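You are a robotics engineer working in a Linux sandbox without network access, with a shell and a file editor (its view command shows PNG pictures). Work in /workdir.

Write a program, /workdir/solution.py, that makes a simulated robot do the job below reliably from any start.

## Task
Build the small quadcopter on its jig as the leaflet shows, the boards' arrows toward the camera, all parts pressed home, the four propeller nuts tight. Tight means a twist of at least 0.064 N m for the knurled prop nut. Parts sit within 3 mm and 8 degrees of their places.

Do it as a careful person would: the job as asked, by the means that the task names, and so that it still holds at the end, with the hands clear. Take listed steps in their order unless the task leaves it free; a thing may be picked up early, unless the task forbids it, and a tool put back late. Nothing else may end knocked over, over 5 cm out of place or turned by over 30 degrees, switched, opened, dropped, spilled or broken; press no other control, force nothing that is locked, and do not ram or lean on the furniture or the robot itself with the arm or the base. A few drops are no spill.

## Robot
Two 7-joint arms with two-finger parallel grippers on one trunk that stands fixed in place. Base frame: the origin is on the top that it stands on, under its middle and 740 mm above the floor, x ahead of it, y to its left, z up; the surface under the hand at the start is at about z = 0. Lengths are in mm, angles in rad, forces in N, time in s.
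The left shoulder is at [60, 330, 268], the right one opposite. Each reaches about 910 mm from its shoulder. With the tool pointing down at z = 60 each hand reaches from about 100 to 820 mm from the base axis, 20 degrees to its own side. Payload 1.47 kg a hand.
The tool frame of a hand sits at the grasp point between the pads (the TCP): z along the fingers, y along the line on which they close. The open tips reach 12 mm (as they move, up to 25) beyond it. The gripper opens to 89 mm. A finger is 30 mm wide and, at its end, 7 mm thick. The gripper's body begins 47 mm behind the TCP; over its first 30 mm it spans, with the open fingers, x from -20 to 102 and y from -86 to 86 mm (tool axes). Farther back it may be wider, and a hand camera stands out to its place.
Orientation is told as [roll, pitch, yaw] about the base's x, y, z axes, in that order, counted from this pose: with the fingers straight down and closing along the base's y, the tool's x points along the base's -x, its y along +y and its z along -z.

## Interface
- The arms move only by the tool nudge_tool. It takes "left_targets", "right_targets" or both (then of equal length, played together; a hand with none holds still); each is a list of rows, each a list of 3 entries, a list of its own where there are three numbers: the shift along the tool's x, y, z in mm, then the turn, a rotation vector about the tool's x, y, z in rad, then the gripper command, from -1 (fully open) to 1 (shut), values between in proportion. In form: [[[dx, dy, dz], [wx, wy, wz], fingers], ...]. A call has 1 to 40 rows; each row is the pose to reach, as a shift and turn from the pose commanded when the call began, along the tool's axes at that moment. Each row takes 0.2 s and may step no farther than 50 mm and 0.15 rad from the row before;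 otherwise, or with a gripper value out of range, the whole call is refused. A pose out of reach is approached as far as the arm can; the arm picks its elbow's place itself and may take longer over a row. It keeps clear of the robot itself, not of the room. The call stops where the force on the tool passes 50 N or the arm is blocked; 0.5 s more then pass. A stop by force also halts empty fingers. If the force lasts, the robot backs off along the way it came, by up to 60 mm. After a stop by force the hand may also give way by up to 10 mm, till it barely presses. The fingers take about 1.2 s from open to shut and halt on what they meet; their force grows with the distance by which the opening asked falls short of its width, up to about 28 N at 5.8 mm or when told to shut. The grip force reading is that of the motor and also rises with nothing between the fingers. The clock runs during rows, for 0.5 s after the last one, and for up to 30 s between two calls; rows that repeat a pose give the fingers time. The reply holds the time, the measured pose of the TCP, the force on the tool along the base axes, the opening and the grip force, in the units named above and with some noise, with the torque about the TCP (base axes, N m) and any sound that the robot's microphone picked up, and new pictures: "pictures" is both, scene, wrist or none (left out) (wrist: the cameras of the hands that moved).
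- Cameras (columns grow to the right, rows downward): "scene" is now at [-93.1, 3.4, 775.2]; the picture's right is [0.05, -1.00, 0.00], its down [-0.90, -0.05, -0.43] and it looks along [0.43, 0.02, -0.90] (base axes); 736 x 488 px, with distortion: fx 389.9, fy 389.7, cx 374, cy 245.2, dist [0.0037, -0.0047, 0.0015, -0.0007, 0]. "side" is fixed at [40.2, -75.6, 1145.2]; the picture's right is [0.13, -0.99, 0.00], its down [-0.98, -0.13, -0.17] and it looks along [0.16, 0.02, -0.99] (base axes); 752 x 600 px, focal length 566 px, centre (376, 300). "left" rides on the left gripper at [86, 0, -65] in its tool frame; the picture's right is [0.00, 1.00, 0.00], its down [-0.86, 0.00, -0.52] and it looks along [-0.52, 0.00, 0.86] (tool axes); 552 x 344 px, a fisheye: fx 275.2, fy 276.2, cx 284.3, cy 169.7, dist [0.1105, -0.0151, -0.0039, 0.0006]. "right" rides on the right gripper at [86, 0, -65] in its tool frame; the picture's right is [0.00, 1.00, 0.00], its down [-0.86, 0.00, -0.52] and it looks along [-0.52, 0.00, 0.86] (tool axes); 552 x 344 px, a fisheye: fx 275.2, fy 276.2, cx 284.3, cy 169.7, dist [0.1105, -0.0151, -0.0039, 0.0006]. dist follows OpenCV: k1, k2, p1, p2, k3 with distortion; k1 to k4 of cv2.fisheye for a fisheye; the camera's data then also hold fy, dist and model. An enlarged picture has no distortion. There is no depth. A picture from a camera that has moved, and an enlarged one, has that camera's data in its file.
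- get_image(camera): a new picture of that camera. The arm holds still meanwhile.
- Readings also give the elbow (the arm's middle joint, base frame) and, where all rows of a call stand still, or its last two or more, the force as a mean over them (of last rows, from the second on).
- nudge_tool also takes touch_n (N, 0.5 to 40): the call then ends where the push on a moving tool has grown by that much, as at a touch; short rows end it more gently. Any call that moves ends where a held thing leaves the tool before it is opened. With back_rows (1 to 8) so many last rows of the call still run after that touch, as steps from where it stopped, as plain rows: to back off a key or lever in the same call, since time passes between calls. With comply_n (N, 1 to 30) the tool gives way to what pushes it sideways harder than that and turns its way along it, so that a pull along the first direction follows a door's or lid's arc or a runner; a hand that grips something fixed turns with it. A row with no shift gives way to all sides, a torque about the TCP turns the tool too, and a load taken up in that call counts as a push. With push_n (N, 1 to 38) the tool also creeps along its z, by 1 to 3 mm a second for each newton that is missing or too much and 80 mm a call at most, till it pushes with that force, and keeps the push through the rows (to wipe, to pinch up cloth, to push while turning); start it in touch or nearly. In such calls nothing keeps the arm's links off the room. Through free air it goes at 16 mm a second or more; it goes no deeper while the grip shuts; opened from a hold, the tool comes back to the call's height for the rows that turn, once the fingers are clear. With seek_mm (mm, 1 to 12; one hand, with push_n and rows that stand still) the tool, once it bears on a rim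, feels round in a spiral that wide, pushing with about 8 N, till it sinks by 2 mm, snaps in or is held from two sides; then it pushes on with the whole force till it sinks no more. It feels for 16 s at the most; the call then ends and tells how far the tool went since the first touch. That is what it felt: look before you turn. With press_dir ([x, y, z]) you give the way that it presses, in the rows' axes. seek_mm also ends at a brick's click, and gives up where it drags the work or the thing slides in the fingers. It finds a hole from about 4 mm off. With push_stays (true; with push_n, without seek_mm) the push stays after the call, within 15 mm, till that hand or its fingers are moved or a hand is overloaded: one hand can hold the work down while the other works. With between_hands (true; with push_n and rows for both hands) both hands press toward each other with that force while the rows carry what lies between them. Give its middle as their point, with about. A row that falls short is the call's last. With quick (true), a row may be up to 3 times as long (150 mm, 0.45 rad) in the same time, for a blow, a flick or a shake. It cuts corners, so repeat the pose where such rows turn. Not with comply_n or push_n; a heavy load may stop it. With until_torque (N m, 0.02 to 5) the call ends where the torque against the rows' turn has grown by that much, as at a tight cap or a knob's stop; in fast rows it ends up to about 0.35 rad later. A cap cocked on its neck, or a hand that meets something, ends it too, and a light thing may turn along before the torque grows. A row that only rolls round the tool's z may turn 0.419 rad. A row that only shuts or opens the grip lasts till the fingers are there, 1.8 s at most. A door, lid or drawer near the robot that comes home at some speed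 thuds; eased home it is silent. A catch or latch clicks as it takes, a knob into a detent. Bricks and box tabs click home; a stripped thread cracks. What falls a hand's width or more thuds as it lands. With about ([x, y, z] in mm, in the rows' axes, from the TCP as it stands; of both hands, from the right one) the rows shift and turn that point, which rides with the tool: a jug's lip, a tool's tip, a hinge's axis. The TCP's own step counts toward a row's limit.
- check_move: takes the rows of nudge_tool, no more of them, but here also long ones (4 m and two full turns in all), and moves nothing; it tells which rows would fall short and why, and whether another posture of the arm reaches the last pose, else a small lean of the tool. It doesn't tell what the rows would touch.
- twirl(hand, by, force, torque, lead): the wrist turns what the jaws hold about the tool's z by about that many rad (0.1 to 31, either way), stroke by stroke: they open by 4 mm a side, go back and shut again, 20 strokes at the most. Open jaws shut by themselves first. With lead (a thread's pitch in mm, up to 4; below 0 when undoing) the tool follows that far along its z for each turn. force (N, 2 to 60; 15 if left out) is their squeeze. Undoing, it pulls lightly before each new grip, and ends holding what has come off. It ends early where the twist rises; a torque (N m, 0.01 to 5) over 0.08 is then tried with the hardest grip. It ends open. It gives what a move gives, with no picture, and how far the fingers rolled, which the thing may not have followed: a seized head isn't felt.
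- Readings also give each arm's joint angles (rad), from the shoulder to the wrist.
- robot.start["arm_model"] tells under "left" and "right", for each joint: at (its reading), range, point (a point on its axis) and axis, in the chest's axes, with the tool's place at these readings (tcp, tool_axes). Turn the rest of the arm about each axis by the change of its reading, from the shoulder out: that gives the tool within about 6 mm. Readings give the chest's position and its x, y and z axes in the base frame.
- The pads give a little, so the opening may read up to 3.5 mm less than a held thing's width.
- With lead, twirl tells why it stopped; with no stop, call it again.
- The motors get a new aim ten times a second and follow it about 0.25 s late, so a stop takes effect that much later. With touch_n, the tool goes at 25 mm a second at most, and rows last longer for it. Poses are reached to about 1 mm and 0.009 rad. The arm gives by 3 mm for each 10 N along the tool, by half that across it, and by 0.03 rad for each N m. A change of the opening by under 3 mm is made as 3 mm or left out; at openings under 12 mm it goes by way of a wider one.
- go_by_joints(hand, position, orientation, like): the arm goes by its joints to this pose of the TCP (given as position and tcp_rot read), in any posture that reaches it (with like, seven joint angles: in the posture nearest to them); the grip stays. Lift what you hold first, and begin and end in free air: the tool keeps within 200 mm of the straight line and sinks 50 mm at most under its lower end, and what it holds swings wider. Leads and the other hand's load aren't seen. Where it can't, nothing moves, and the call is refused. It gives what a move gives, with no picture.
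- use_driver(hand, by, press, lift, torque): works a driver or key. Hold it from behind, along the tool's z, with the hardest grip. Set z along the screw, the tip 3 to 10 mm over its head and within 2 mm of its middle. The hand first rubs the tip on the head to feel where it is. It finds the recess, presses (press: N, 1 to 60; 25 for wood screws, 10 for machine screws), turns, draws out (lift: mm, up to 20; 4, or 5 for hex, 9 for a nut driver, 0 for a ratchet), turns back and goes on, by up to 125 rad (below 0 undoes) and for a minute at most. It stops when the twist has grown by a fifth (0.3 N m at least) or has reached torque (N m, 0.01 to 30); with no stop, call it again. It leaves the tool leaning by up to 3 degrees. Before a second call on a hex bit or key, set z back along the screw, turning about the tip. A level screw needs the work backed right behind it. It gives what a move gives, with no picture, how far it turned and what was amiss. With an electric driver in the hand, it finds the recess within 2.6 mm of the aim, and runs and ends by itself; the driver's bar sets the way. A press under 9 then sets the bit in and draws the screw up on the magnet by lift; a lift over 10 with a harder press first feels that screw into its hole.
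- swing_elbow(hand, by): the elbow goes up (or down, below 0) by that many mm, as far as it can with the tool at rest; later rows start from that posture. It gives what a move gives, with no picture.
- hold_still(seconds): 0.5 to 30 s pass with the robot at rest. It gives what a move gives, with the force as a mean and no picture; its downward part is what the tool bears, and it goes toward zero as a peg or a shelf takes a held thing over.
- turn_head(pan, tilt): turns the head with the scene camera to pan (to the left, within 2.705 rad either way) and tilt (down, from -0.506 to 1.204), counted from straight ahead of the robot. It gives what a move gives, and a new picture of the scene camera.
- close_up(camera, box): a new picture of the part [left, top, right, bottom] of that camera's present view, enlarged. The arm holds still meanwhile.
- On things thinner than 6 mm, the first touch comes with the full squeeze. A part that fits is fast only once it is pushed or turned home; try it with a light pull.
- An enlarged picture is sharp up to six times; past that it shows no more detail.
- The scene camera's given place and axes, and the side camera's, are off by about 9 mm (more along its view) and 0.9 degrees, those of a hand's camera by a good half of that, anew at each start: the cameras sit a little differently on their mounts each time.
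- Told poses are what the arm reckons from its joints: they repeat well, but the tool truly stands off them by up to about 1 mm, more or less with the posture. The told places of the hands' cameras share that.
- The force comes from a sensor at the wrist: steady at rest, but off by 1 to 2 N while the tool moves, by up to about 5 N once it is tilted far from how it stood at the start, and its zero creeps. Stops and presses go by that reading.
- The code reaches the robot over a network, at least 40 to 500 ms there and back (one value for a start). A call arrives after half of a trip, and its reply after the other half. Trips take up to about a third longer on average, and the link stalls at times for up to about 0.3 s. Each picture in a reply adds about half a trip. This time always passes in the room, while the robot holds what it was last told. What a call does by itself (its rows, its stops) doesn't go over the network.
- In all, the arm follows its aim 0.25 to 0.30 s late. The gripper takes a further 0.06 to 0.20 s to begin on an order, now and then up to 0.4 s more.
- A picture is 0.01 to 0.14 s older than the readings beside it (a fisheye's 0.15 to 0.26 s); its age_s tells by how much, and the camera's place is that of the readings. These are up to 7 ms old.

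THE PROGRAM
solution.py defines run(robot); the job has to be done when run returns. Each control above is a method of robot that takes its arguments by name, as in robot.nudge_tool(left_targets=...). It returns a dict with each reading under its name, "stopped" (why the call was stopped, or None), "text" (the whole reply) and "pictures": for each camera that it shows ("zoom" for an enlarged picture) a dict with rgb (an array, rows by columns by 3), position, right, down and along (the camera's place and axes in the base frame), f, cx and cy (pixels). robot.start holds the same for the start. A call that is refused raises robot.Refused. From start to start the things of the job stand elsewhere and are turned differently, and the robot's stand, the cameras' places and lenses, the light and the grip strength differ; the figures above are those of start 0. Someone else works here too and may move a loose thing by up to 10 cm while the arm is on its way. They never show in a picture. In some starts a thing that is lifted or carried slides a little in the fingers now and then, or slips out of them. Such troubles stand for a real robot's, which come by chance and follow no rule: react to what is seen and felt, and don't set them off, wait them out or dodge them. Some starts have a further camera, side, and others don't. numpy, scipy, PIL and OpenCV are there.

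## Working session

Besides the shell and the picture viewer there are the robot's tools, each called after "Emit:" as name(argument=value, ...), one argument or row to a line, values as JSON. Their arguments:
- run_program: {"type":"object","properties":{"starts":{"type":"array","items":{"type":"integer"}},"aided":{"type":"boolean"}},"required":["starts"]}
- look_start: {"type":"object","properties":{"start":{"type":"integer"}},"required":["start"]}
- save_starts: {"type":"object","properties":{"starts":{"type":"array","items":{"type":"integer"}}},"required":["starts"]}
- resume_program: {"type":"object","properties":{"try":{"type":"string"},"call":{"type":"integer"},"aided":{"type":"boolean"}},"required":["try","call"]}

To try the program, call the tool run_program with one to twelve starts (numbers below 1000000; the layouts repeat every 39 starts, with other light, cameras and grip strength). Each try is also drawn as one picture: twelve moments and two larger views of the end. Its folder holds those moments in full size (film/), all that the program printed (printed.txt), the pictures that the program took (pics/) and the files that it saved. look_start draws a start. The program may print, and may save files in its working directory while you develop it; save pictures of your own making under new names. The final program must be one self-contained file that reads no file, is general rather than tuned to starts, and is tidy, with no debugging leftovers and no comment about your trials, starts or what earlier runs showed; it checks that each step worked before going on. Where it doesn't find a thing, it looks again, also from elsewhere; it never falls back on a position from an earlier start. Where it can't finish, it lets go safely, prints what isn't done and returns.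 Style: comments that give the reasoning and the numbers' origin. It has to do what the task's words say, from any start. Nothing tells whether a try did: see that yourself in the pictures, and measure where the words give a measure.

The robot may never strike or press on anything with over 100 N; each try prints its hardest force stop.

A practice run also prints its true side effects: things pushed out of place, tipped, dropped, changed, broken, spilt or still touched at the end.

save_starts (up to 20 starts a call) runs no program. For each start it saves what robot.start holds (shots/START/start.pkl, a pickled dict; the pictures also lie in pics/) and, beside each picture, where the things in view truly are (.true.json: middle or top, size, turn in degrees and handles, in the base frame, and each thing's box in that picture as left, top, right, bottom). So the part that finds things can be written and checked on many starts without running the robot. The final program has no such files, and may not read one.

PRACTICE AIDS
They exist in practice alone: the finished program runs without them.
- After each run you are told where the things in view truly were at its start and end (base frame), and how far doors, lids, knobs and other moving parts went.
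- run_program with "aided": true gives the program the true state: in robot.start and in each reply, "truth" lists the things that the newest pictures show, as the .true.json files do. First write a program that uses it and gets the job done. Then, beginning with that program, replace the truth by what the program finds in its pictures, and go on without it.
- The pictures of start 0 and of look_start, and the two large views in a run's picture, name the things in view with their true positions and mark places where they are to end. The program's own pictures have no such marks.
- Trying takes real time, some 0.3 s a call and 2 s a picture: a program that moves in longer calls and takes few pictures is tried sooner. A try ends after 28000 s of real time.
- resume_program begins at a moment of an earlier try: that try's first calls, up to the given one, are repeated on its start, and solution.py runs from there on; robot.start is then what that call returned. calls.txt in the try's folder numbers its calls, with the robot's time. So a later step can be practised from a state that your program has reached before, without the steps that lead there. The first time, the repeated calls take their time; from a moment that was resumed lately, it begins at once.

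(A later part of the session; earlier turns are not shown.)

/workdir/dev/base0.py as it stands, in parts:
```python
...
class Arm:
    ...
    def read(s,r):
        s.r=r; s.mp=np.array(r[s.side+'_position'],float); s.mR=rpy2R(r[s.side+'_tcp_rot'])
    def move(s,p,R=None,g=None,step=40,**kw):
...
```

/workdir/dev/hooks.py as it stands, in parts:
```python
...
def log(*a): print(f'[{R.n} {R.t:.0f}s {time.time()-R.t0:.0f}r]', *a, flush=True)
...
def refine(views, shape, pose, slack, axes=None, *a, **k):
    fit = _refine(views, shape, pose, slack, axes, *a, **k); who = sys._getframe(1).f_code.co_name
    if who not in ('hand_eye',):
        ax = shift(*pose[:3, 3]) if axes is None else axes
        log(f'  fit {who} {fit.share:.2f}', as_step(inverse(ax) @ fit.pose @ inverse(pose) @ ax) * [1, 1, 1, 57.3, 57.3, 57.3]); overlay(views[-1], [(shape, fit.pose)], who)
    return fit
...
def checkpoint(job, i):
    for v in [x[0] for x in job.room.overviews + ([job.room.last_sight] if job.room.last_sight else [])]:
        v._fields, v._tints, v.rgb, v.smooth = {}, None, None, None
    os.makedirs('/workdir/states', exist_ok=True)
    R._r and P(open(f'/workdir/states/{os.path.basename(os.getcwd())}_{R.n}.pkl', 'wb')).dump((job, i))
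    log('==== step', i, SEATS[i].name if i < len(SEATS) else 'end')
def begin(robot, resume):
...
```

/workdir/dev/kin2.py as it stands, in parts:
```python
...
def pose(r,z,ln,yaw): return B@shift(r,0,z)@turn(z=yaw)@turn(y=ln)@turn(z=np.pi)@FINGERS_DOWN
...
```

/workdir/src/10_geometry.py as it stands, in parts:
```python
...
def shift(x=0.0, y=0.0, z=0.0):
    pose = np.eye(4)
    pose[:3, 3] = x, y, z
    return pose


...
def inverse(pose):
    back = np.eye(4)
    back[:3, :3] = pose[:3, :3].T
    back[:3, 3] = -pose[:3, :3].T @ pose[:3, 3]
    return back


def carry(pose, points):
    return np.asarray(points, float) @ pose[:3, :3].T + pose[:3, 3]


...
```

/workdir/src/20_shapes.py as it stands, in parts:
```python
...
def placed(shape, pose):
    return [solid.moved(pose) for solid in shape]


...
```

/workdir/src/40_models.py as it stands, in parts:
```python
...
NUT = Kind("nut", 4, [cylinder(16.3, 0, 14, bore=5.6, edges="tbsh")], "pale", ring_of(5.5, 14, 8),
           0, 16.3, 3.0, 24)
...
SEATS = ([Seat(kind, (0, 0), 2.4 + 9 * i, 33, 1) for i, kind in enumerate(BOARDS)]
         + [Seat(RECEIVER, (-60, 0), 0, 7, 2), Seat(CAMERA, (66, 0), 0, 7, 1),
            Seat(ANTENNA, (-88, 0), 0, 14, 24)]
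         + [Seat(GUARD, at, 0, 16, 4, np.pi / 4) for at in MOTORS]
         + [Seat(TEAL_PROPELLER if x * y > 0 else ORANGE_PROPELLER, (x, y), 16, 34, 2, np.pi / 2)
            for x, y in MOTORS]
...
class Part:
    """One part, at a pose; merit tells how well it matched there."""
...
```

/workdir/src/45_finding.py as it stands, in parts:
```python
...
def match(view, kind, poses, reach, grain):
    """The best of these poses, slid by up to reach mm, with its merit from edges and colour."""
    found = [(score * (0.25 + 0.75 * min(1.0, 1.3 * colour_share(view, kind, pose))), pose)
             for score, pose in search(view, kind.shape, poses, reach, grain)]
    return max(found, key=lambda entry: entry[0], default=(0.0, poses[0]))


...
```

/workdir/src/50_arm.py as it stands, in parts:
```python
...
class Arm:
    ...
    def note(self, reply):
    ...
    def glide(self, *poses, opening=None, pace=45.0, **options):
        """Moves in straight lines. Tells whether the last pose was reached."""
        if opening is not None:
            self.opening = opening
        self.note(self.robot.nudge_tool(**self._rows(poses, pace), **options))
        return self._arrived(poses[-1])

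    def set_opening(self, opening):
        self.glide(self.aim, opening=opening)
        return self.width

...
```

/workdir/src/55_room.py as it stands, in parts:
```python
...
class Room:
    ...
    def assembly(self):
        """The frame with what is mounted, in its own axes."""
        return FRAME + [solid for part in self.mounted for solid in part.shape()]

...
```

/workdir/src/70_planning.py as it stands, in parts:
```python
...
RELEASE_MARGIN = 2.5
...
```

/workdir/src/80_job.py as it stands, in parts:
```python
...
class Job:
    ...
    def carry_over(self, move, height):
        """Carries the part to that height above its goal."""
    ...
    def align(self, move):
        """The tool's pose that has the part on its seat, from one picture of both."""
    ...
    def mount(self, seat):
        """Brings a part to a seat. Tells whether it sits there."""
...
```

```bash
cd /workdir && cat src/60_seeing.py src/70_planning.py
```

```text
# ---------------------------------------------------------------------------------------------
# Getting about and looking.
# ---------------------------------------------------------------------------------------------

LEAST_MERIT = 0.3           # true parts match with 0.4 to 0.9, chance likenesses with up to 0.25
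LOOK_HEIGHT = 135           # of the TCP for a look from above


class Bench:
    """The two arms at the table: moves them through free air and keeps the Room up to date."""

    def __init__(self, robot):
        self.robot = robot
        self.arms = [Arm(robot, "left"), Arm(robot, "right")]
        self.active = None                  # the arm that is not parked
        self.room = None
        self.scene_correction, self.scene_wood = np.eye(4), WOOD_RATIOS

    # Moving

    @staticmethod
    def parking(arm):
        """A pose high up beside the robot, out of the head's sight and the other arm's way."""
        side = np.sign(arm.kin.base[1])
        return shift(*(arm.kin.base + [-34, 430 * side, 400])) @ turn(z=0.05 * side) @ FINGERS_DOWN

    def use(self, arm):
        """Makes this the working arm (or none) and parks the other."""
        if self.active not in (None, arm):
            self.travel(self.active, self.parking(self.active))
        self.active = arm

    @staticmethod
    def hand_points(arm, load=None):
        points = hand_model(round(arm.opening / 10 + 0.49) * 10, 20)[1][::2]
        return points if load is None else np.vstack([points, load[::4]])

    def lifted(self, arm, tool, load=None):
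        """The pose above this one at which hand and load (points in the tool frame) are aloft."""
        lowest = carry(tool, self.hand_points(arm, load))[:, 2].min()
        return shift(z=max(0.0, TALLEST_NEAR + 3 - lowest)) @ tool

    def travel(self, arm, goal, load=None):
        """Brings the hand to a pose in free air, by way of higher poses where that is needed."""
        start = self.lifted(arm, arm.aim, load)
        if start[2, 3] > arm.aim[2, 3] + 6:
            arm.glide(start, pace=30)
        step = np.abs(as_step(inverse(arm.aim) @ goal))
        if step[:3].max() < 70 and step[3:].max() < 0.3 and arm.glide(goal):
            return
        points = self.hand_points(arm, load)

        def clear(first, second):
            return all(self.room.aloft(carry(arm.kin.forward(first + share * (second - first))[0], points))
                       for share in np.linspace(0.06, 0.94, 12))

        routes = [[goal]]
        for height in (190, 260, 340, 410):
            over = [shift(z=max(0.0, height - pose[2, 3])) @ pose for pose in (arm.aim, goal)]
            routes += [[over[1], goal], [over[0], goal], over + [goal]]
        for route in routes:
            postures = [arm.q] + [arm.kin.posture(pose) for pose in route]
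            if all(q is not None for q in postures) and all(map(clear, postures, postures[1:])):
                if all(map(arm.swing, route, postures[1:])):
                    return
        raise Trouble(f"the {arm.side} arm finds no way")

    def arm_cost(self, arm, tool):
        """Changing arms and long turns take time; the ends of the reach are awkward."""
        reach = np.hypot(*(tool[:3, 3] - arm.kin.base)[:2])
        cost = max(0, 250 - reach) / 20 + max(0, reach - 620) / 25
        return cost + (0.3 * abs(wrap(heading(tool) - heading(arm.aim))) if arm is self.active else 4)

    def look_down_on(self, point, dislike=lambda direction, slant: 0.0, height=LOOK_HEIGHT):
        """Brings a hand camera over a point and gives its arm.

        dislike rates the direction from the point to the camera and how slanted the sight is.
        """
        options = []
        for arm, yaw, back in itertools.product(self.arms, np.arange(16) * np.pi / 8, (0, 60, -50, 125)):
            tool = shift(point[0], point[1], height) @ turn(z=yaw) @ FINGERS_DOWN @ shift(back)
            slant = np.arctan2(86 + back, height + 65)
            options.append((self.arm_cost(arm, tool) + abs(back) / 40 + dislike(yaw + np.pi, slant), arm, tool))
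        for _, arm, tool in sorted(options, key=lambda option: option[0]):
            eye = carry(tool, HAND_CAMERA[:3, 3])
            if (self.room.aloft(carry(tool, self.hand_points(arm))) and arm.kin.posture(tool) is not None
                    and not any(solid.hides(np.array([point]), eye)[0] for solid in self.room.tall)):
                self.use(arm)
                self.calibrate(arm)
                self.travel(arm, tool)
                return arm
        raise Trouble("no hand camera gets there")

    # The first look round

    def scene_zoom(self, low, high):
        size = self.robot.start["pictures"]["scene"]["rgb"].shape[1::-1]
        corners = np.clip([low, high], 0, size)
        return self.robot.close_up(camera="scene", box=corners.ravel().tolist())["pictures"]["zoom"]

    def scene_tiles(self, points, count):
        """count by count overlapping enlargements of where the head sees these points."""
        pixels = self.head_view.project(points)
        low, high = np.clip([pixels.min(0), pixels.max(0)], 0, self.head_view.size)
        step = (high - low) / (count + 0.25)
        return [self.scene_zoom(low + step * index, low + step * np.add(index, 1.25))
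                for index in itertools.product(range(count), repeat=2)]

    def spot_frame(self):
        """Finds the frame with the head's camera, turning the head if need be; gives pose and picture."""
        pan, tilt = self.robot.start["head pan, tilt"]
        for more_pan, more_tilt in ((0, 0), (0, -0.25), (0.6, -0.1), (-0.6, -0.1)):
            picture = self.robot.turn_head(pan=pan + more_pan, tilt=tilt + more_tilt)["pictures"]["scene"]
            self.scene_wood = wood_colour(picture["rgb"])[2]
            self.head_view = View(picture, wood=self.scene_wood)
            doubled = dict(picture, rgb=cv2.resize(picture["rgb"], None, fx=2, fy=2, interpolation=cv2.INTER_CUBIC),
                           **{key: 2 * picture[key] for key in ("f", "cx", "cy")})
            rough = find_frame([View(doubled, wood=self.scene_wood)])[1]
            if rough is not None:
                picture, = self.scene_tiles(carry(rough, ring_of(140, 0)), 1)
                merit, frame = find_frame([View(picture, wood=self.scene_wood)])
                if merit > LEAST_MERIT:
                    return frame, picture
        raise Trouble("the frame is not to be seen")

    def survey(self):
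        """Finds the frame, the leaflet and the parts."""
        for arm in self.arms:
            # The hands start high up, so they can swing aside at once.
            arm.swing(self.parking(arm), arm.kin.posture(self.parking(arm)))
        rough, picture = self.spot_frame()
        self.room = Room(rough, find_leaflet(self.head_view, rough), [arm.kin.base for arm in self.arms])
        tiles = self.scene_tiles(self.table_points(), 3)
        self.room.overviews = [self.room.sight(self.head_view)]
        self.use(min(self.arms, key=lambda arm: self.arm_cost(arm, rough)))
        self.calibrate(self.active)
        # The frame as the hand measured it tells how the head's camera is off.
        view = View(picture)
        seen = refine([view], FRAME, self.room.frame, (6, 6, 9, 0.012, 0.012, 0.012), view.pose, rough,
                      (3, 2, 1.5, 1, 1, 0.7)).pose
        self.scene_correction = self.room.frame @ inverse(seen)
        self.take_in_scene(tiles)

    def table_points(self):
        """Points all over the part of the table where the kit may lie."""
        return carry(self.room.frame, grid_of(range(-280, 341, 20), range(-480, 561, 20), [-FRAME_HEIGHT]))

    def calibrate(self, arm):
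        """Finds how the hand's camera sits, and the frame, from four pictures with the hand turned."""
        if arm.frame is not None:
            return
        frame, shape, shots = self.room.frame, self.room.assembly(), []
        away = np.arctan2(*(frame[:3, 3] - arm.kin.base)[1::-1])
        for angle, aside in ((-2.3, 35), (-0.8, -35), (0.8, 35), (2.3, -35)):
            for nearer in (0, 50, 100):
                tool = (shift(frame[0, 3], frame[1, 3], 160) @ turn(z=away) @ shift(-nearer, aside)
                        @ turn(z=angle + np.pi) @ FINGERS_DOWN)
                if arm.kin.posture(tool) is not None:
                    self.travel(arm, tool)
                    shots.append((arm.pose, arm.photo(frame[:3, 3], 120)))
                    break
        arm.wood = np.median([wood_colour(picture["rgb"])[2] for _, picture in shots], axis=0)
        arm.mount, arm.frame = hand_eye(shots, shape, frame)
        self.room.frame = arm.frame

    # Keeping track of the loose parts

    def on_table(self, point):
        x, y, _ = carry(inverse(self.room.frame), point)
        return -330 < x < 400 and abs(y) < 620 and not (abs(x) < 100 and abs(y) < 92)

    def take_in(self, views, kinds):
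        """Looks for these kinds in the views, and forgets parts that are not where they were."""
        room = self.room
        shown = [(part, view) for part in room.loose for view in views
                 if view.shows(view.project(part.cloud()[::20]), 6).all()
                 and not view.lookup(view.covered(view.screens), part.cloud()[::20]).any()]
        found = [Part(part.kind, *locate(view, part.kind, swivelled(part.kind, part.pose, (-0.1, 0, 0.1)), 12)[::-1])
                 for part, view in shown]
        room.loose = [part for part in room.loose if all(part is not other for other, _ in shown)]
        for kind in set(kinds) | {part.kind for part in found if part.merit < 0.5}:
            found += [part for view in views for part in sightings(view, kind, self.on_table)]
        for part in sorted(found, key=lambda part: -part.merit):
            if part.merit > LEAST_MERIT and not any(overlap(part, other) for other in room.loose):
                room.add(part)

    def take_in_scene(self, tiles):
        views = [View(picture, self.scene_correction, wood=self.scene_wood) for picture in tiles]
        self.take_in(views, KINDS)
        self.room.overviews = [self.room.sight(view) for view in views]

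    def look_round(self, arm, point, radius, kinds):
        view = arm.view(point, radius)
        self.take_in([view], kinds)
        self.room.last_sight = self.room.sight(view)

    def find(self, kind):
        """A loose part of this kind. If none is known, looks where the table has not been seen bare."""
        points = self.table_points()
        unseen = points[~self.room.seen_free(points) & ~self.room.outside(points)]
        for attempt in itertools.count():
            parts = [part for part in self.room.loose if part.kind is kind]
            if parts:
                return min(parts, key=lambda part: self.arm_cost(self.active or self.arms[0], part.pose)
                           - 10 * min(part.merit, 0.5))
            if attempt == 0:
                self.use(None)
                self.take_in_scene(self.scene_tiles(points, 3))
                continue
            if not len(unseen):
                raise Trouble(f"no {kind.name} is to be seen")
            near = np.linalg.norm(unseen[:, None] - unseen, axis=2) < 100
            spot = near.sum(1).argmax()
            try:
                self.look_round(self.look_down_on(unseen[spot], height=220), unseen[spot], 135, KINDS)
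            except Trouble:
                pass
            unseen = unseen[~near[spot]]

    def examine(self, part):
        """Measures a loose part and its surroundings from close by; gives it as it is now."""
        kind, place = part.kind, part.centre()
        arm = self.look_down_on(place, self.dislike_for(part, []))
        self.look_round(arm, place, 110, [kind])
        parts = [other for other in self.room.loose
                 if other.kind is kind and np.linalg.norm(other.centre() - place) < 25]
        if not parts:
            raise Trouble(f"the {kind.name} is not where it was")
        part, views = parts[0], []
        for _ in range(4):
            views.append(arm.view(part.centre(), kind.radius + 10))
            if measure(part, views):
                return part
            arm = self.look_down_on(part.centre(), self.dislike_for(part, views))
        self.room.loose.remove(part)
        raise Trouble(f"the {kind.name} cannot be made out")

    @staticmethod
    def dislike_for(part, views):
        """Another look should come from another side; the receiver's LED shows in a slanted one."""
        earlier = [np.arctan2(*(view.eye - part.centre())[1::-1]) for view in views]
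        face = np.arctan2(part.pose[1, 1], part.pose[0, 1])

        def dislike(direction, slant):
            cost = sum(4 * np.cos(direction - other) for other in earlier)
            if part.kind is RECEIVER and lean(part.pose) > 1:
                cost += 4 * abs(np.cos(2 * (direction - face))) + 10 * abs(slant - 0.65)
            return cost
        return dislike


# ---------------------------------------------------------------------------------------------
# Choosing how to take a part and where to set it.
# ---------------------------------------------------------------------------------------------

MARGINS = (5.0, 0.0), (2.5, 3.0)    # room for each finger beside the part, and what it costs
RELEASE_MARGIN = 2.5
TIPPED = np.radians(12)             # a part stood up is let go this far from upright; it rights itself
BEARABLE_COST = 30                  # beyond it, a part is rather moved to a free spot first


def finger_pose(kind, x, z, tilt):
    """The tool's pose with the +x corner of its tips at (x, 0, z), tilted about y."""
    return shift(x, 0, z) @ turn(y=tilt) @ FINGERS_DOWN @ shift(FINGER_HALF_WIDTH, 0, -tip_reach(kind.width))


def upright_grips(kind, tilts=(0.0,)):
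    """(cost, the tool's pose in the part's axes) for a part that stands as it is mounted."""
    grips = []
    for way, tilt, flip in itertools.product(range(kind.ways), tilts, (0, 1)):
        if tilt == 0 and flip:
            continue
        # A tilted finger is centred on the part where it is widest, 5 mm above its low corner.
        corner = FINGER_HALF_WIDTH if tilt == 0 else 5 / np.tan(2 * tilt)
        for aside in ((0, -2.5, 2.5) if kind is RECEIVER and tilt == 0 else (0,)):
            grips.append((12 * tilt + 0.2 * abs(aside), turn(z=way * 2 * np.pi / kind.ways)
                          @ finger_pose(kind, corner + aside, kind.tips, tilt) @ turn(z=flip * np.pi)))
    return grips


def lying_grips(kind, slants):
    """The same for a part that lies on its +x side; slant is the tool's angle from the part's z."""
    grips = []
    for slant, flip in itertools.product(slants, (0, 1)):
        if kind is ANTENNA:
            depth, along = 7.4, 58.2 + (FINGER_HALF_WIDTH if slant > 1.5 else -7.4 / np.tan(2 * slant))
        else:
            # The tips' other corner has to clear the table when the part stands.
            depth = kind.cloud[:, 0].max() - 0.7
            along = (2 * FINGER_HALF_WIDTH * np.sin(slant - TIPPED) + 0.7) / np.cos(TIPPED)
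            along = along if slant < 1.5 else kind.middle[2] + FINGER_HALF_WIDTH
        grips.append((5 * abs(slant - slants[0]), finger_pose(kind, depth, along, -slant) @ turn(z=flip * np.pi)))
    return grips


class Move:
    """An arm takes a part with a grip and sets it at goal, which is on the seat if there is one."""

    def __init__(self, cost, arm, part, grip, margin, goal, seat):
        self.cost, self.arm, self.part, self.grip = cost, arm, part, grip
        self.margin, self.goal, self.seat = margin, goal, seat


class Planner:
    def __init__(self, bench):
        self.bench, self.room = bench, bench.room
        self.refused = []                   # (arm, tool pose) that the robot could not take

    def workable(self, arm, tool):
        for other, pose in self.refused:
            step = as_step(inverse(pose) @ tool)
            if other is arm and np.linalg.norm(step[:3]) < 12 and np.linalg.norm(step[3:]) < 0.3:
                return False
        return all(arm.kin.posture(pose) is not None for pose in (tool, self.bench.lifted(arm, tool)))

    def best_move(self, part, grips, goals, seat=None, without=()):
        """The cheapest move of a part to one of these poses, which lie at one place; or None."""
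        kind, room = part.kind, self.room
        here, there = (room.cloud_near(carry(pose, kind.middle), [part, *without]) for pose in (part.pose, goals[0]))
        picks, known, best, tried = [], {}, None, 0
        for (extra, grip), (margin, dearer) in itertools.product(grips, MARGINS):
            cost = extra + dearer + room.risk(part.pose @ grip, kind.width + 2 * margin, kind.width, here)
            picks += [(cost + self.bench.arm_cost(arm, part.pose @ grip), arm, grip, margin)
                      for arm in self.bench.arms if cost < np.inf]

        def setting_cost(arm, tool):
            key = tuple(np.rint(tool[:3] * [20, 20, 20, 1]).astype(int).ravel())
            if key not in known:
                known[key] = room.risk(tool, kind.width + 2 * RELEASE_MARGIN, kind.width, there)
            return known[key] + self.bench.arm_cost(arm, tool) - 4 * (arm is not self.bench.active)

        for cost, arm, grip, margin in sorted(picks, key=lambda pick: pick[0]):
            if best and (cost > best.cost or tried > 5):
                break
            if not self.workable(arm, part.pose @ grip):
                continue
            tried += best is not None
            for more, goal in sorted(((setting_cost(arm, goal @ grip), goal) for goal in goals), key=lambda e: e[0]):
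                if cost + more >= (best.cost if best else np.inf):
                    break
                if self.workable(arm, goal @ grip):
                    best = Move(cost + more, arm, part, grip, margin, goal, seat)
        return best

    def to_seat(self, part, seat):
        kind, goals = part.kind, [self.room.frame @ pose for pose in seat.poses]
        if lean(part.pose) < 0.3:
            return self.best_move(part, upright_grips(kind), goals, seat)
        if kind is ANTENNA:
            return self.best_move(part, lying_grips(kind, (0.55, 0.68)), goals, seat)
        return None

    def free_spots(self, part):
        """The table's roomiest spots in easy reach, apart from one another."""
        bench, room = self.bench, self.room
        points = bench.table_points()
        things = np.vstack([room.cloud_near(room.frame[:3, 3])[::10]] + [other.cloud()[::10] for other in room.loose])
        taken = np.vstack([points[~room.seen_free(points)], things])
        roominess = np.min([solid.distance(points + [0, 0, 10]) - 60 for solid in room.tall + room.rack], axis=0)
        roominess = np.minimum(roominess, spatial.KDTree(taken[:, :2]).query(points[:, :2])[0])
        costs = np.array([min(bench.arm_cost(arm, shift(*point)) for arm in bench.arms) for point in points])
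        costs += np.linalg.norm(points - room.frame[:3, 3], axis=1) / 150 - np.minimum(roominess, 90) / 8
        costs[(roominess < part.kind.radius + 12) | room.outside(points)] = np.inf
        for _ in range(5):
            spot = points[costs.argmin()]
            if costs.min() < np.inf:
                yield spot * [1, 1, 0]
            costs[np.linalg.norm(points - spot, axis=1) < 90] = np.inf

    def to_table(self, part, seat, stand_up, without=()):
        """A move to a free spot, from where the part can go on to its seat, if one is given."""
        kind = part.kind
        if stand_up:
            edge = shift(kind.cloud[:, 0].max())
            grips, rest, after = lying_grips(kind, (0.7, 0.83)), edge @ turn(y=TIPPED) @ inverse(edge), np.eye(4)
        elif lean(part.pose) < 0.3:
            grips, rest, after = upright_grips(kind, (0, 0.2, 0.35)), np.eye(4), np.eye(4)
        else:
            grips, rest, after = lying_grips(kind, (np.pi / 2, 1.3)), kind.rests[0], kind.rests[0]
        for spot in self.free_spots(part):
            origin = shift(*-carry(after, kind.middle)[:2])
            places = [shift(*spot) @ turn(z=angle) @ origin for angle in np.arange(12) * np.pi / 6]
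            while places:
                move = self.best_move(part, grips, [place @ rest for place in places], without=without)
                if move is None:
                    break
                place = min(places, key=lambda place: np.abs(place @ rest - move.goal).sum())
                move.after = place @ after
                if seat is None or self.can_go_on(part, move.after, seat):
                    return move
                places = [other for other in places if other is not place]
        return None

    def can_go_on(self, part, pose, seat):
        """Whether a part would have an easy way to its seat from this pose."""
        now, part.pose = part.pose, pose
        move = self.to_seat(part, seat)
        if lean(pose) > 0.3 and part.kind is not ANTENNA:
            move = self.to_table(part, None, True)
        part.pose = now
        return move is not None and move.cost < BEARABLE_COST

    def next_move(self, part, seat):
        """The move that brings a part to its seat, or nearer to that."""
        lying = lean(part.pose) > 0.3 and part.kind is not ANTENNA
        move = self.to_table(part, seat, True) if lying else self.to_seat(part, seat)
        if move is None or move.cost > BEARABLE_COST:
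            detour = self.to_table(part, seat, False)
            if detour and (move is None or detour.cost < move.cost - 8):
                move = detour
        return move

    def in_the_way(self, part):
        """The loose parts round this one, the nearest first."""
        tree = spatial.KDTree(part.cloud())
        gaps = [(tree.query(other.cloud())[0].min(), other) for other in self.room.loose if other is not part]
        return [other for gap, other in sorted(gaps, key=lambda entry: entry[0]) if gap < 25]
```

```bash
cd /workdir && cat src/80_job.py dev/hooks.py dev/exp3.py dev/dv.py build.sh; ls runs states
```

```text
# ---------------------------------------------------------------------------------------------
# The job.
# ---------------------------------------------------------------------------------------------

class Job:
    def __init__(self, robot):
        self.robot = robot
        self.bench = Bench(robot)
        self.bench.survey()
        self.room = self.bench.room
        self.planner = Planner(self.bench)

    def holds(self, move):
        """The pads give, so the opening reads up to 3.5 mm under the part's width."""
        return -4.5 < move.arm.width - move.part.kind.width < 1.5

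    def pick(self, move):
        arm, part, kind = move.arm, move.part, move.part.kind
        self.bench.use(arm)
        self.bench.calibrate(arm)
        tool = part.pose @ move.grip
        self.bench.travel(arm, self.bench.lifted(arm, tool))
        if not arm.can_glide(tool):
            self.planner.refused.append((arm, tool))
            raise Trouble(f"the {arm.side} arm cannot get down to the {kind.name}")
        # A last look from just above, in the posture of the grasp, takes out the arm's own error.
        tips = carry(tool, hand_model(kind.width, kind.width)[1])[:, 2].min()
        rise = self.room.cloud_near(part.centre())[:, 2]
        rise = max(part.cloud()[:, 2].max(), 20) + 10 - tips
        arm.glide(shift(z=rise) @ tool, opening=kind.width + 2 * move.margin, pace=25)
        view = arm.view(part.centre(), kind.radius + 8)
        start = match(view, kind, [part.pose], 3, 0.3)[1]
        fit = refine([view], kind.shape, start, (1.5, 1.5, 0.2, 0.002, 0.002, 0.01 if kind.period else 0.001))
        if fit.share < 0.4:
            raise Trouble(f"the {kind.name} has moved")
        part.pose = fit.pose
        tool = part.pose @ move.grip
        arm.glide(shift(z=rise - 6) @ tool, pace=10)
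        if not arm.glide(tool, pace=2.5, touch_n=4):
            if arm.pose[2, 3] - tool[2, 3] > 2:
                raise Trouble(f"the fingers met something beside the {kind.name}")
            arm.glide(shift(z=1.0) @ arm.pose)
        arm.set_opening(0)
        if not self.holds(move):
            arm.set_opening(kind.width + 2 * move.margin)
            raise Trouble(f"the fingers missed the {kind.name}")
        # The pads centre the part between them; along x and z it is where it lay.
        move.grip = move.grip @ shift(*(inverse(tool) @ arm.pose)[:3, 3] * [1, 0, 1])
        self.room.loose.remove(part)
        arm.glide(shift(z=14) @ arm.aim, pace=5)

    def carry_over(self, move, height):
        """Carries the part to that height above its goal."""
        arm, load = move.arm, carry(inverse(move.grip), move.part.kind.cloud)
        tool = move.goal @ move.grip
        self.bench.travel(arm, self.bench.lifted(arm, tool, load), load)
        if self.holds(move):
            arm.glide(shift(z=height) @ tool, pace=25)
        if not self.holds(move):
            raise Trouble(f"the {move.part.kind.name} has slipped out")

    def measure_grip(self, move, view):
        """Finds in a picture how the part sits in the fingers."""
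        arm, kind = move.arm, move.part.kind
        pads = arm.pose @ shift(z=tip_reach(kind.width) - 5)
        expected = arm.pose @ inverse(move.grip)
        start = match(view, kind, [expected], 2, 0.3)[1]
        fit = refine([view], kind.shape, expected, (1.0, 0.5, 0.5, 0.004, 0.008, 0.005), pads, start)
        move.grip = inverse(fit.pose) @ arm.pose
        return fit

    def align(self, move):
        """The tool's pose that has the part on its seat, from one picture of both."""
        arm, kind = move.arm, move.part.kind
        held = arm.pose @ inverse(move.grip)
        middle = (carry(held, kind.middle) + move.goal[:3, 3] + [0, 0, move.seat.entry]) / 2
        view = arm.view(middle, max(kind.radius + 10, 36))
        self.measure_grip(move, view)
        view.screens += placed(kind.shape, arm.pose @ inverse(move.grip))
        on_frame = inverse(self.room.frame) @ move.goal
        frame = refine([view], self.room.assembly(), arm.frame, (1, 1, 0.4, 0.001, 0.001, 0.002),
                       shift(*move.goal[:3, 3])).pose
        return frame @ on_frame @ move.grip

    def put_down(self, move):
        arm, part = move.arm, move.part
        self.carry_over(move, 25)
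        self.measure_grip(move, arm.view(carry(arm.pose @ inverse(move.grip), part.kind.middle), part.kind.radius + 8))
        tool = move.goal @ move.grip
        arm.glide(shift(z=5) @ tool, pace=10)
        if not arm.glide(shift(z=-1.5) @ tool, pace=0.8, touch_n=2.5):
            arm.glide(shift(z=0.5) @ arm.pose)
        arm.set_opening(part.kind.width + 10)
        arm.glide(shift(z=35) @ arm.aim, pace=12)
        part.pose = move.after
        self.room.loose.append(part)

    def mount(self, seat):
        """Brings a part to a seat. Tells whether it sits there."""
        for _ in range(10):
            try:
                part = self.bench.examine(self.bench.find(seat.kind))
                move = self.planner.next_move(part, seat)
                if move is None:
                    raise Trouble(f"the {seat.kind.name} cannot be gripped")
                self.pick(move)
                if move.seat is None:
                    self.put_down(move)
                elif self.insert(move):
                    return True
            except Trouble as trouble:
                print(f"{seat.name}: {trouble}")
        return False


def run(robot):
    job = Job(robot)
    for seat in SEATS:
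        job.mount(seat)


# ---- development hooks ----
import os, pickle, time, sys
np.set_printoptions(precision=2, suppress=True, linewidth=170)
os.makedirs('dbg', exist_ok=True)
class Logged:
    def __init__(s, robot, n=0, start=None): s._r = robot; s.n = n; s.start = start or robot.start; s.Refused = robot.Refused; s.t = 0; s.t0 = time.time()
    def __getstate__(s): return {'n': s.n, 'start': s.start}
    def __getattr__(s, name):
        if name.startswith('_'): raise AttributeError(name)
        f = getattr(s._r, name)
        def call(**k):
            s.n += 1
            try: r = f(**k)
            except s.Refused as e: log('REFUSED', name, e); raise
            s.t = r.get('time_s', s.t)
            extra = [l for l in r['text'].split('\n') if l and not l.startswith(('left', 'right', 'chest', 'head', 'time_s', 'picture', 'stopped in row')) and name not in ('close_up', 'turn_head') and 'every row is in reach' not in l]
            if extra: log(name, extra)
            if name == 'check_move' and 'short' in r['text']: log(r['text'])
            return r
        return call
R = None
def log(*a): print(f'[{R.n} {R.t:.0f}s {time.time()-R.t0:.0f}r]', *a, flush=True)
def overlay(view, items, name):
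    im = np.clip(view.rgb * min(2.5, 110 / view.rgb.mean()), 0, 255).astype(np.uint8)
    for shape, pose in items:
        for u, v in view.edges_of(shape, pose, 1.0)[1]: cv2.circle(im, (int(u * 16), int(v * 16)), 10, (0, 255, 255), -1, cv2.LINE_AA, 4)
    cv2.imwrite(f'dbg/{R.n:04d}_{name}.jpg', im[..., ::-1])
_refine = refine
def refine(views, shape, pose, slack, axes=None, *a, **k):
    fit = _refine(views, shape, pose, slack, axes, *a, **k); who = sys._getframe(1).f_code.co_name
    if who not in ('hand_eye',):
        ax = shift(*pose[:3, 3]) if axes is None else axes
        log(f'  fit {who} {fit.share:.2f}', as_step(inverse(ax) @ fit.pose @ inverse(pose) @ ax) * [1, 1, 1, 57.3, 57.3, 57.3]); overlay(views[-1], [(shape, fit.pose)], who)
    return fit
def traced(owner, name, show):
    f = getattr(owner, name) if not isinstance(owner, dict) else owner[name]
    def g(*a, **k):
        t = time.time(); r = f(*a, **k); x = show(r, *a)
        if x is not None: log(name, x, f'({time.time()-t:.0f}r)')
        return r
    if isinstance(owner, dict): owner[name] = g
    else: setattr(owner, name, g)
def brief(p): return f"{p.kind.name[:4]}{np.rint(p.centre()).astype(int).tolist()}{p.merit*100:.0f}".replace(' ', '')
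def movetext(m): return m and f"{m.arm.side} {brief(m.part)} cost {m.cost:.1f} margin {m.margin} lean {np.pi-lean(m.part.pose@m.grip):.2f}->{np.pi-lean(m.goal@m.grip):.2f} goal {m.goal[:3,3]} {'seat' if m.seat else 'table'}"
traced(globals(), 'hand_eye', lambda r, *a: (as_step(inverse(HAND_CAMERA) @ r[0] @ HAND_CAMERA) * [1, 1, 1, 57.3, 57.3, 57.3], r[1][:3, 3], round(heading(r[1]) * 57.3, 2)))
traced(globals(), 'arrow_turn', lambda r, *a: round(float(r[0]), 2))
traced(globals(), 'led_turn', lambda r, *a: round(float(r[0]), 2))
traced(Bench, 'take_in_scene', lambda r, b, *a: ' '.join(brief(p) for p in sorted(b.room.loose, key=lambda p: p.kind.name)))
traced(Bench, 'look_round', lambda r, b, arm, pt, *a: f'{arm.side} {np.rint(pt)} ' + ' '.join(brief(p) for p in b.room.loose if np.linalg.norm(p.centre() - pt) < 140))
traced(Planner, 'next_move', lambda r, *a: movetext(r) or 'none')
traced(Job, 'pick', lambda r, j, m: f'width {m.arm.width} force {m.arm.reply[m.arm.side+"_gripper_force"]}')
class P(pickle.Pickler):
    def persistent_id(s, o):
        if isinstance(o, Kind): return ('k', KINDS.index(o))
        if isinstance(o, Seat): return ('s', SEATS.index(o))
        if isinstance(o, type) and o.__name__ in globals() and globals()[o.__name__] is o: return ('c', o.__name__)
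class U(pickle.Unpickler):
    def persistent_load(s, i): return KINDS[i[1]] if i[0] == 'k' else SEATS[i[1]] if i[0] == 's' else globals()[i[1]]
def checkpoint(job, i):
    for v in [x[0] for x in job.room.overviews + ([job.room.last_sight] if job.room.last_sight else [])]:
        v._fields, v._tints, v.rgb, v.smooth = {}, None, None, None
    os.makedirs('/workdir/states', exist_ok=True)
    R._r and P(open(f'/workdir/states/{os.path.basename(os.getcwd())}_{R.n}.pkl', 'wb')).dump((job, i))
    log('==== step', i, SEATS[i].name if i < len(SEATS) else 'end')
def begin(robot, resume):
    global R
    if resume:
        job, i = U(open(f'/workdir/states/{resume}.pkl', 'rb')).load(); R = job.robot
        R._r, R.Refused, R.t, R.t0 = robot, robot.Refused, 0, time.time()
        return job, i
    R = Logged(robot)
    return Job(R), 0
RESUME=None; STEPS=range(0,6)
def insert(self, move):
    arm, seat, kind = move.arm, move.seat, move.part.kind
    self.carry_over(move, seat.entry + 12)
    target = self.align(move)
    def st(tag): log('   ', tag, 'err', arm.pose[:3,3]-target[:3,3], 'F', arm.force, 'w', arm.width, (arm.reply['stopped'] or '')[:40])
    arm.glide(shift(z=seat.entry + 2) @ target, pace=5); st('above')
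    for f in (3, 8, 15, 25):
        aim = shift(z=-10) @ target
        if f > 3: aim = shift(z=arm.pose[2,3] - target[2,3] - max(10, arm.pose[2,3] - target[2,3] + 8)) @ target
        arm.glide(aim, pace=1.0, touch_n=f if f == 3 else max(2, f - arm.force[2])); st(f'touch {f}')
        arm.note(self.robot.hold_still(seconds=0.5)); st('  rest')
    arm.glide(shift(z=5) @ arm.aim, pace=1.5); st('pull 5')
    arm.glide(shift(z=-15) @ arm.aim, pace=1.0, touch_n=20); st('again')
    arm.glide(shift(z=max(0,arm.force[2])*.2) @ arm.aim, pace=1.5); st('ease')
    arm.set_opening(kind.width + 2 * RELEASE_MARGIN)
    arm.glide(shift(z=45) @ arm.aim, pace=15)
    view = arm.view(carry(move.goal, kind.middle), max(40, kind.radius + 10))
    view.screens += placed(self.room.assembly(), arm.frame)
    fit = refine([view], kind.shape, move.goal, (1, 1, 2, .01, .01, .02))
    self.room.mounted.append(Part(kind, inverse(self.room.frame) @ move.goal))
    return True
Job.insert = insert
def run(robot):
    job, first = begin(robot, RESUME)
    for i in STEPS:
        if i >= first: checkpoint(job, i); job.mount(SEATS[i])
    checkpoint(job, i + 1)
import sys,glob,json,pickle,os
for f in sorted(glob.glob('/workdir/src/*.py')): exec(compile(open(f).read(),f,'exec'))
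np.set_printoptions(precision=2,suppress=True,linewidth=160)
def loadpic(f):
    p=json.load(open(f[:-4]+'.json')); p['rgb']=cv2.imread(f)[...,::-1].copy(); return p
def draw(view,items,up=1,crop=None,gain=1.0):
    im=cv2.resize(np.clip(view.rgb*gain,0,255).astype(np.uint8),None,fx=up,fy=up,interpolation=cv2.INTER_CUBIC)
    for shape,pose in items:
        _,px,_=view.edges_of(shape,pose,1.0)
        for u,v in (px+.5)*up-.5: cv2.circle(im,(int(u*16),int(v*16)),12,(0,255,255),-1,cv2.LINE_AA,4)
    return im
def save(ims,cols=3,name='/workdir/v/a.png'):
    h=max(i.shape[0] for i in ims); w=max(i.shape[1] for i in ims); o=[]
    for i in ims:
        c=np.zeros((h,w,3),np.uint8); c[:i.shape[0],:i.shape[1]]=i; o.append(c)
    while len(o)%cols: o.append(o[0]*0)
    cv2.imwrite(name,np.vstack([np.hstack(o[i:i+cols]) for i in range(0,len(o),cols)])[...,::-1])
def fitdims(build,dims,obs,free=None,rounds=(1.2,.8,.6,.4,.3,.3),slack=(5,5,5,.05,.05,.05),prior=1.0,verbose=True):
    """obs: list of [views, pose, (slack)]; joint fit of the dims and the poses."""
    dims=dict(dims); free=list(free or dims); d0=np.array([dims[k] for k in free]); n=len(free)
    steps=[np.zeros(6) for o in obs]; base=[o[1].copy() for o in obs]
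    def P(i,s): return shift(*base[i][:3,3])@as_pose(s)@shift(*-base[i][:3,3])@base[i]
    def pts(sh,eye): 
        c=[c for s in sh for c in s.outline(eye,.7)]; return np.vstack([a for a,b in c])
    for reach in rounds:
        H=np.zeros((n+6*len(obs),)*2); g=np.zeros(len(H)); sh=build(dims); errs=[]
        shs=[build({**dims,k:dims[k]+1e-4}) for k in free]
        for i,o in enumerate(obs):
            pose=P(i,steps[i])
            for v in o[0]:
                eye=carry(inverse(pose),v.eye); p,t,seen=visible_edges(sh,eye,.7,placed(v.screens,inverse(pose)))
                px=v.project(carry(pose,p)); run=v.project(carry(pose,p+.05*t))-px; sc=v.scale(pose[:3,3])
                seen&=v.shows(px,4)&(np.linalg.norm(run,axis=1)>.015*sc); nr=unit(run)[:,::-1]*[1,-1]
                span=max(2,reach*sc); e=v.nearest_edges(px[seen],nr[seen],span); w=np.nan_to_num(np.clip(1-(e/span)**2,0,1)**2); errs.append(e/sc)
                J=np.zeros((seen.sum(),len(H)))
                for k,s2 in enumerate(shs):
                    p2=pts(s2,eye)
                    if len(p2)==len(p): J[:,k]=(((v.project(carry(pose,p2))-px)*nr).sum(1)/1e-4)[seen]
                for k in range(6):
                    d=np.zeros(6); d[k]=1e-4; J[:,n+6*i+k]=(((v.project(carry(P(i,steps[i]+d),p))-px)*nr).sum(1)/1e-4)[seen]
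                H+=J.T@(J*w[:,None]); g+=J.T@(np.nan_to_num(e)*w)
            sl=np.array(o[2] if len(o)>2 else slack,float); idx=n+6*i+np.arange(6); H[idx,idx]+=sl**-2; g[idx]-=steps[i]/sl**2
        cur=np.array([dims[k] for k in free]); H[np.arange(n),np.arange(n)]+=prior**-2; g[:n]-=(cur-d0)/prior**2
        x=np.linalg.solve(H,g)
        for k,dx in zip(free,x): dims[k]+=dx
        for i in range(len(obs)): steps[i]+=x[n+6*i:n+6*i+6]
    sd=np.sqrt(np.diag(np.linalg.inv(H)))
    if verbose: print(' '.join(f'{k}={dims[k]:.2f}({s:.2f})' for k,s in zip(free,sd))); print('inl',[round(float(np.mean(np.abs(e)<.15)),2) for e in errs])
    return dims,[P(i,s) for i,s in enumerate(steps)]
#!/bin/bash
# build.sh [extra dev file]  -> solution.py
cd /workdir; cat src/*.py $@ > solution.py; python3 -m py_compile solution.py
runs:
003_start0
004_start0
005_start0
006_start0
007_start0
007_start1
007_start10
007_start11
007_start2
007_start3
007_start4
007_start5
007_start6
007_start7
007_start8
007_start9
008_start0
009_start0
010_start10
010_start4

states:
010_start10_124.pkl
010_start10_179.pkl
010_start10_210.pkl
010_start10_22.pkl
010_start10_243.pkl
010_start10_52.pkl
010_start10_93.pkl
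010_start4_188.pkl
010_start4_22.pkl
010_start4_278.pkl
010_start4_308.pkl
010_start4_366.pkl
010_start4_72.pkl
```

```bash
cd /workdir && python3 - <<'E'
import re
p='dev/hooks.py'; s=open(p).read()
s=s.replace("""            s.n += 1
            try: r = f(**k)
            except s.Refused as e: log('REFUSED', name, e); raise
""","""            try: r = f(**k)
            except s.Refused as e: log('REFUSED', name, e); raise
            s.n += 1
""")
open(p,'w').write(s)
p='src/80_job.py'; s=open(p).read()
s=s.replace("""        start = match(view, kind, [expected], 2, 0.3)[1]
        fit = refine([view], kind.shape, expected, (1.0, 0.5, 0.5, 0.004, 0.008, 0.005), pads, start)
""","""        fit = refine([view], kind.shape, expected, (1.0, 0.5, 0.5, 0.004, 0.008, 0.005), pads)
""")
open(p,'w').write(s)
E
cat > dev/exp4.py <<'E'
RESUME='010_start10_243'; STEPS=range(6,20)
def insert(self, move):
    arm, seat, kind = move.arm, move.seat, move.part.kind
    self.carry_over(move, seat.entry + 12)
    target = self.align(move)
    def st(tag): log('   ', tag, 'err', arm.pose[:3,3]-target[:3,3], 'F', arm.force, 'T', arm.reply[arm.side+'_wrist_torque'], 'w', arm.width, (arm.reply['stopped'] or '')[:40])
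    arm.glide(shift(z=seat.entry + 2) @ target, pace=5); st('above')
    if kind is NUT:
        arm.glide(shift(z=-2) @ target, pace=1.0, touch_n=4); st('touch 4')
        arm.view(carry(move.goal, kind.middle), 30)
        for i in range(4):
            r = arm.note(self.robot.twirl(hand=arm.side, by=31, force=15, torque=0.075, lead=0.8)); st('twirl'); log(arm.q, {k: v for k, v in r.items() if not k.startswith(('left', 'right', 'chest', 'pict', 'text', 'head'))})
            if r['stopped'] or 'twist' in r['text']: break
        arm.aim = arm.pose; arm.opening = arm.width
    else:
        for f in (8, 24):
            arm.glide(shift(z=-10) @ target, pace=1.0, touch_n=f); st(f'touch {f}')
        arm.set_opening(kind.width + 2 * RELEASE_MARGIN)
    arm.glide(shift(z=45) @ arm.aim, pace=15)
    view = arm.view(carry(move.goal, kind.middle), max(40, kind.radius + 10))
    view.screens += placed(self.room.assembly(), arm.frame)
    fit = refine([view], kind.shape, move.goal, (1, 1, 2, .01, .01, .02))
    self.room.mounted.append(Part(kind, inverse(self.room.frame) @ move.goal))
    return True
Job.insert = insert
def run(robot):
    job, first = begin(robot, RESUME)
    for i in STEPS:
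        if i >= first: checkpoint(job, i); job.mount(SEATS[i])
    checkpoint(job, i + 1)
E
./build.sh dev/hooks.py dev/exp4.py; tail -3 runs/010_start10/calls.txt | cut -c1-200
```

```text
241 397.5 s nudge_tool
242 398.8 s nudge_tool
243 399.0 s close_up
```

Emit:
resume_program(
  try="010_start10",
  call=243,
)

```text
start 10: the program ran to its end; ended at 1700 s after 422 calls; force stops 0; side effects: rig chart was pushed out of place; picture: runs/011_start10/film.png
truly, at the start (base frame, mm): speed control board middle [329.0, 403.0, 5.0], turned 20.0 degrees; flight control board middle [286.0, -33.0, 5.0], turned 55.0 degrees; video board middle [250.0, 122.0, 5.0], turned -128.0 degrees; orange propeller middle [428.0, 35.0, 20.0], turned 0.0 degrees; teal propeller middle [428.0, -65.0, 20.0], turned 0.0 degrees; orange propeller middle [428.0, -115.0, 20.0], turned 0.0 degrees; teal propeller middle [428.0, -15.0, 20.0], turned 0.0 degrees; camera middle [165.0, 94.0, 11.0], turned -169.0 degrees; receiver middle [172.0, 36.0, 6.0], turned -33.0 degrees; battery deck middle [576.0, 471.0, 7.0], turned 1.0 degrees; small battery middle [415.0, 129.0, 12.0], turned 145.0 degrees; antenna middle [153.0, -74.0, 7.0], turned -142.0 degrees; propeller guard middle [457.0, 452.0, 15.0], turned 69.0 degrees; knurled prop nut middle [71.0, 98.0, 7.0], turned -135.0 degrees; propeller guard middle [391.0, 593.0, 15.0], turned -151.0 degrees; knurled prop nut middle [310.0, 127.0, 7.0], turned -148.0 degrees
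truly, at the end (base frame, mm): speed control board middle [395.0, 264.0, 29.0], turned -103.0 degrees; flight control board middle [395.0, 264.0, 38.0], turned -103.0 degrees; video board middle [395.0, 264.0, 47.0], turned -103.0 degrees; orange propeller middle [351.0, 341.0, 42.0], turned 82.0 degrees; teal propeller middle [468.0, 314.0, 42.0], turned 76.0 degrees; orange propeller middle [438.0, 186.0, 42.0], turned 74.0 degrees; teal propeller middle [321.0, 212.0, 42.0], turned 76.0 degrees; camera middle [326.0, 279.0, 32.0], turned -102.0 degrees; receiver middle [453.0, 250.0, 30.0], turned 77.0 degrees; battery deck middle [394.0, 264.0, 65.0], turned 77.0 degrees; small battery middle [415.0, 129.0, 12.0], turned 145.0 degrees; antenna middle [480.0, 244.0, 54.0], turned 169.0 degrees; propeller guard middle [321.0, 213.0, 37.0], turned 75.0 degrees; knurled prop nut middle [438.0, 186.0, 53.0], turned -120.0 degrees; propeller guard middle [438.0, 186.0, 38.0], turned -103.0 degrees; knurled prop nut middle [468.0, 314.0, 53.0], turned 173.0 degrees
[415,129,12]64 (2r)
[638 1671s 2630r]   fit measure 0.83 [-0.48  0.36 -0.54  0.39  0.64  0.01]
[638 1671s 2631r] next_move none (1r)
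battery at x 0, y 0 of the frame: the battery cannot be gripped
[640 1675s 2635r] look_round left [415. 129.  11.] batt[415,129,12]63 (2r)
[641 1675s 2637r]   fit measure 0.83 [-0.39  0.51 -0.53  0.42  0.64 -0.01]
[641 1675s 2638r] next_move none (1r)
battery at x 0, y 0 of the frame: the battery cannot be gripped
[643 1678s 2642r] look_round left [415. 129.  11.] batt[415,129,12]63 (2r)
[644 1678s 2644r]   fit measure 0.84 [-0.4   0.54 -0.58  0.41  0.63 -0.02]
[644 1678s 2646r] next_move none (1r)
battery at x 0, y 0 of the frame: the battery cannot be gripped
[646 1681s 2650r] look_round left [415. 129.  11.] batt[415,129,12]63 (2r)
[647 1681s 2652r]   fit measure 0.84 [-0.42  0.51 -0.56  0.4   0.63  0.02]
[647 1681s 2653r] next_move none (1r)
battery at x 0, y 0 of the frame: the battery cannot be gripped
[649 1684s 2656r] look_round left [415. 129.  11.] batt[415,129,12]62 (2r)
[650 1684s 2658r]   fit measure 0.82 [-0.42  0.51 -0.57  0.41  0.63 -0.  ]
[650 1684s 2659r] next_move none (1r)
battery at x 0, y 0 of the frame: the battery cannot be gripped
[652 1686s 2663r] look_round left [415. 129.  11.] batt[415,129,12]62 (2r)
[653 1686s 2665r]   fit measure 0.84 [-0.51  0.23 -0.52  0.41  0.65 -0.03]
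[653 1686s 2666r] next_move none (1r)
battery at x 0, y 0 of the frame: the battery cannot be gripped
[655 1690s 2670r] look_round left [415. 129.  11.] batt[415,129,12]64 (2r)
[656 1690s 2673r]   fit measure 0.85 [-0.5   0.2  -0.56  0.43  0.64 -0.  ]
[656 1690s 2674r] next_move none (1r)
battery at x 0, y 0 of the frame: the battery cannot be gripped
[658 1693s 2679r] look_round left [415. 129.  11.] batt[415,129,12]63 (2r)
[659 1693s 2681r]   fit measure 0.82 [-0.41  0.51 -0.55  0.41  0.64  0.01]
[659 1693s 2682r] next_move none (1r)
battery at x 0, y 0 of the frame: the battery cannot be gripped
[661 1696s 2686r] look_round left [415. 129.  11.] batt[415,129,12]63 (2r)
[662 1696s 2689r]   fit measure 0.84 [-0.41  0.51 -0.55  0.41  0.63 -0.  ]
[662 1696s 2690r] next_move none (1r)
battery at x 0, y 0 of the frame: the battery cannot be gripped
[664 1700s 2694r] look_round left [415. 129.  11.] batt[415,129,12]63 (2r)
[665 1700s 2696r]   fit measure 0.82 [-0.5   0.22 -0.52  0.4   0.65  0.  ]
[665 1700s 2697r] next_move none (1r)
battery at x 0, y 0 of the frame: the battery cannot be gripped
[665 1700s 2697r] ==== step 20 end
```

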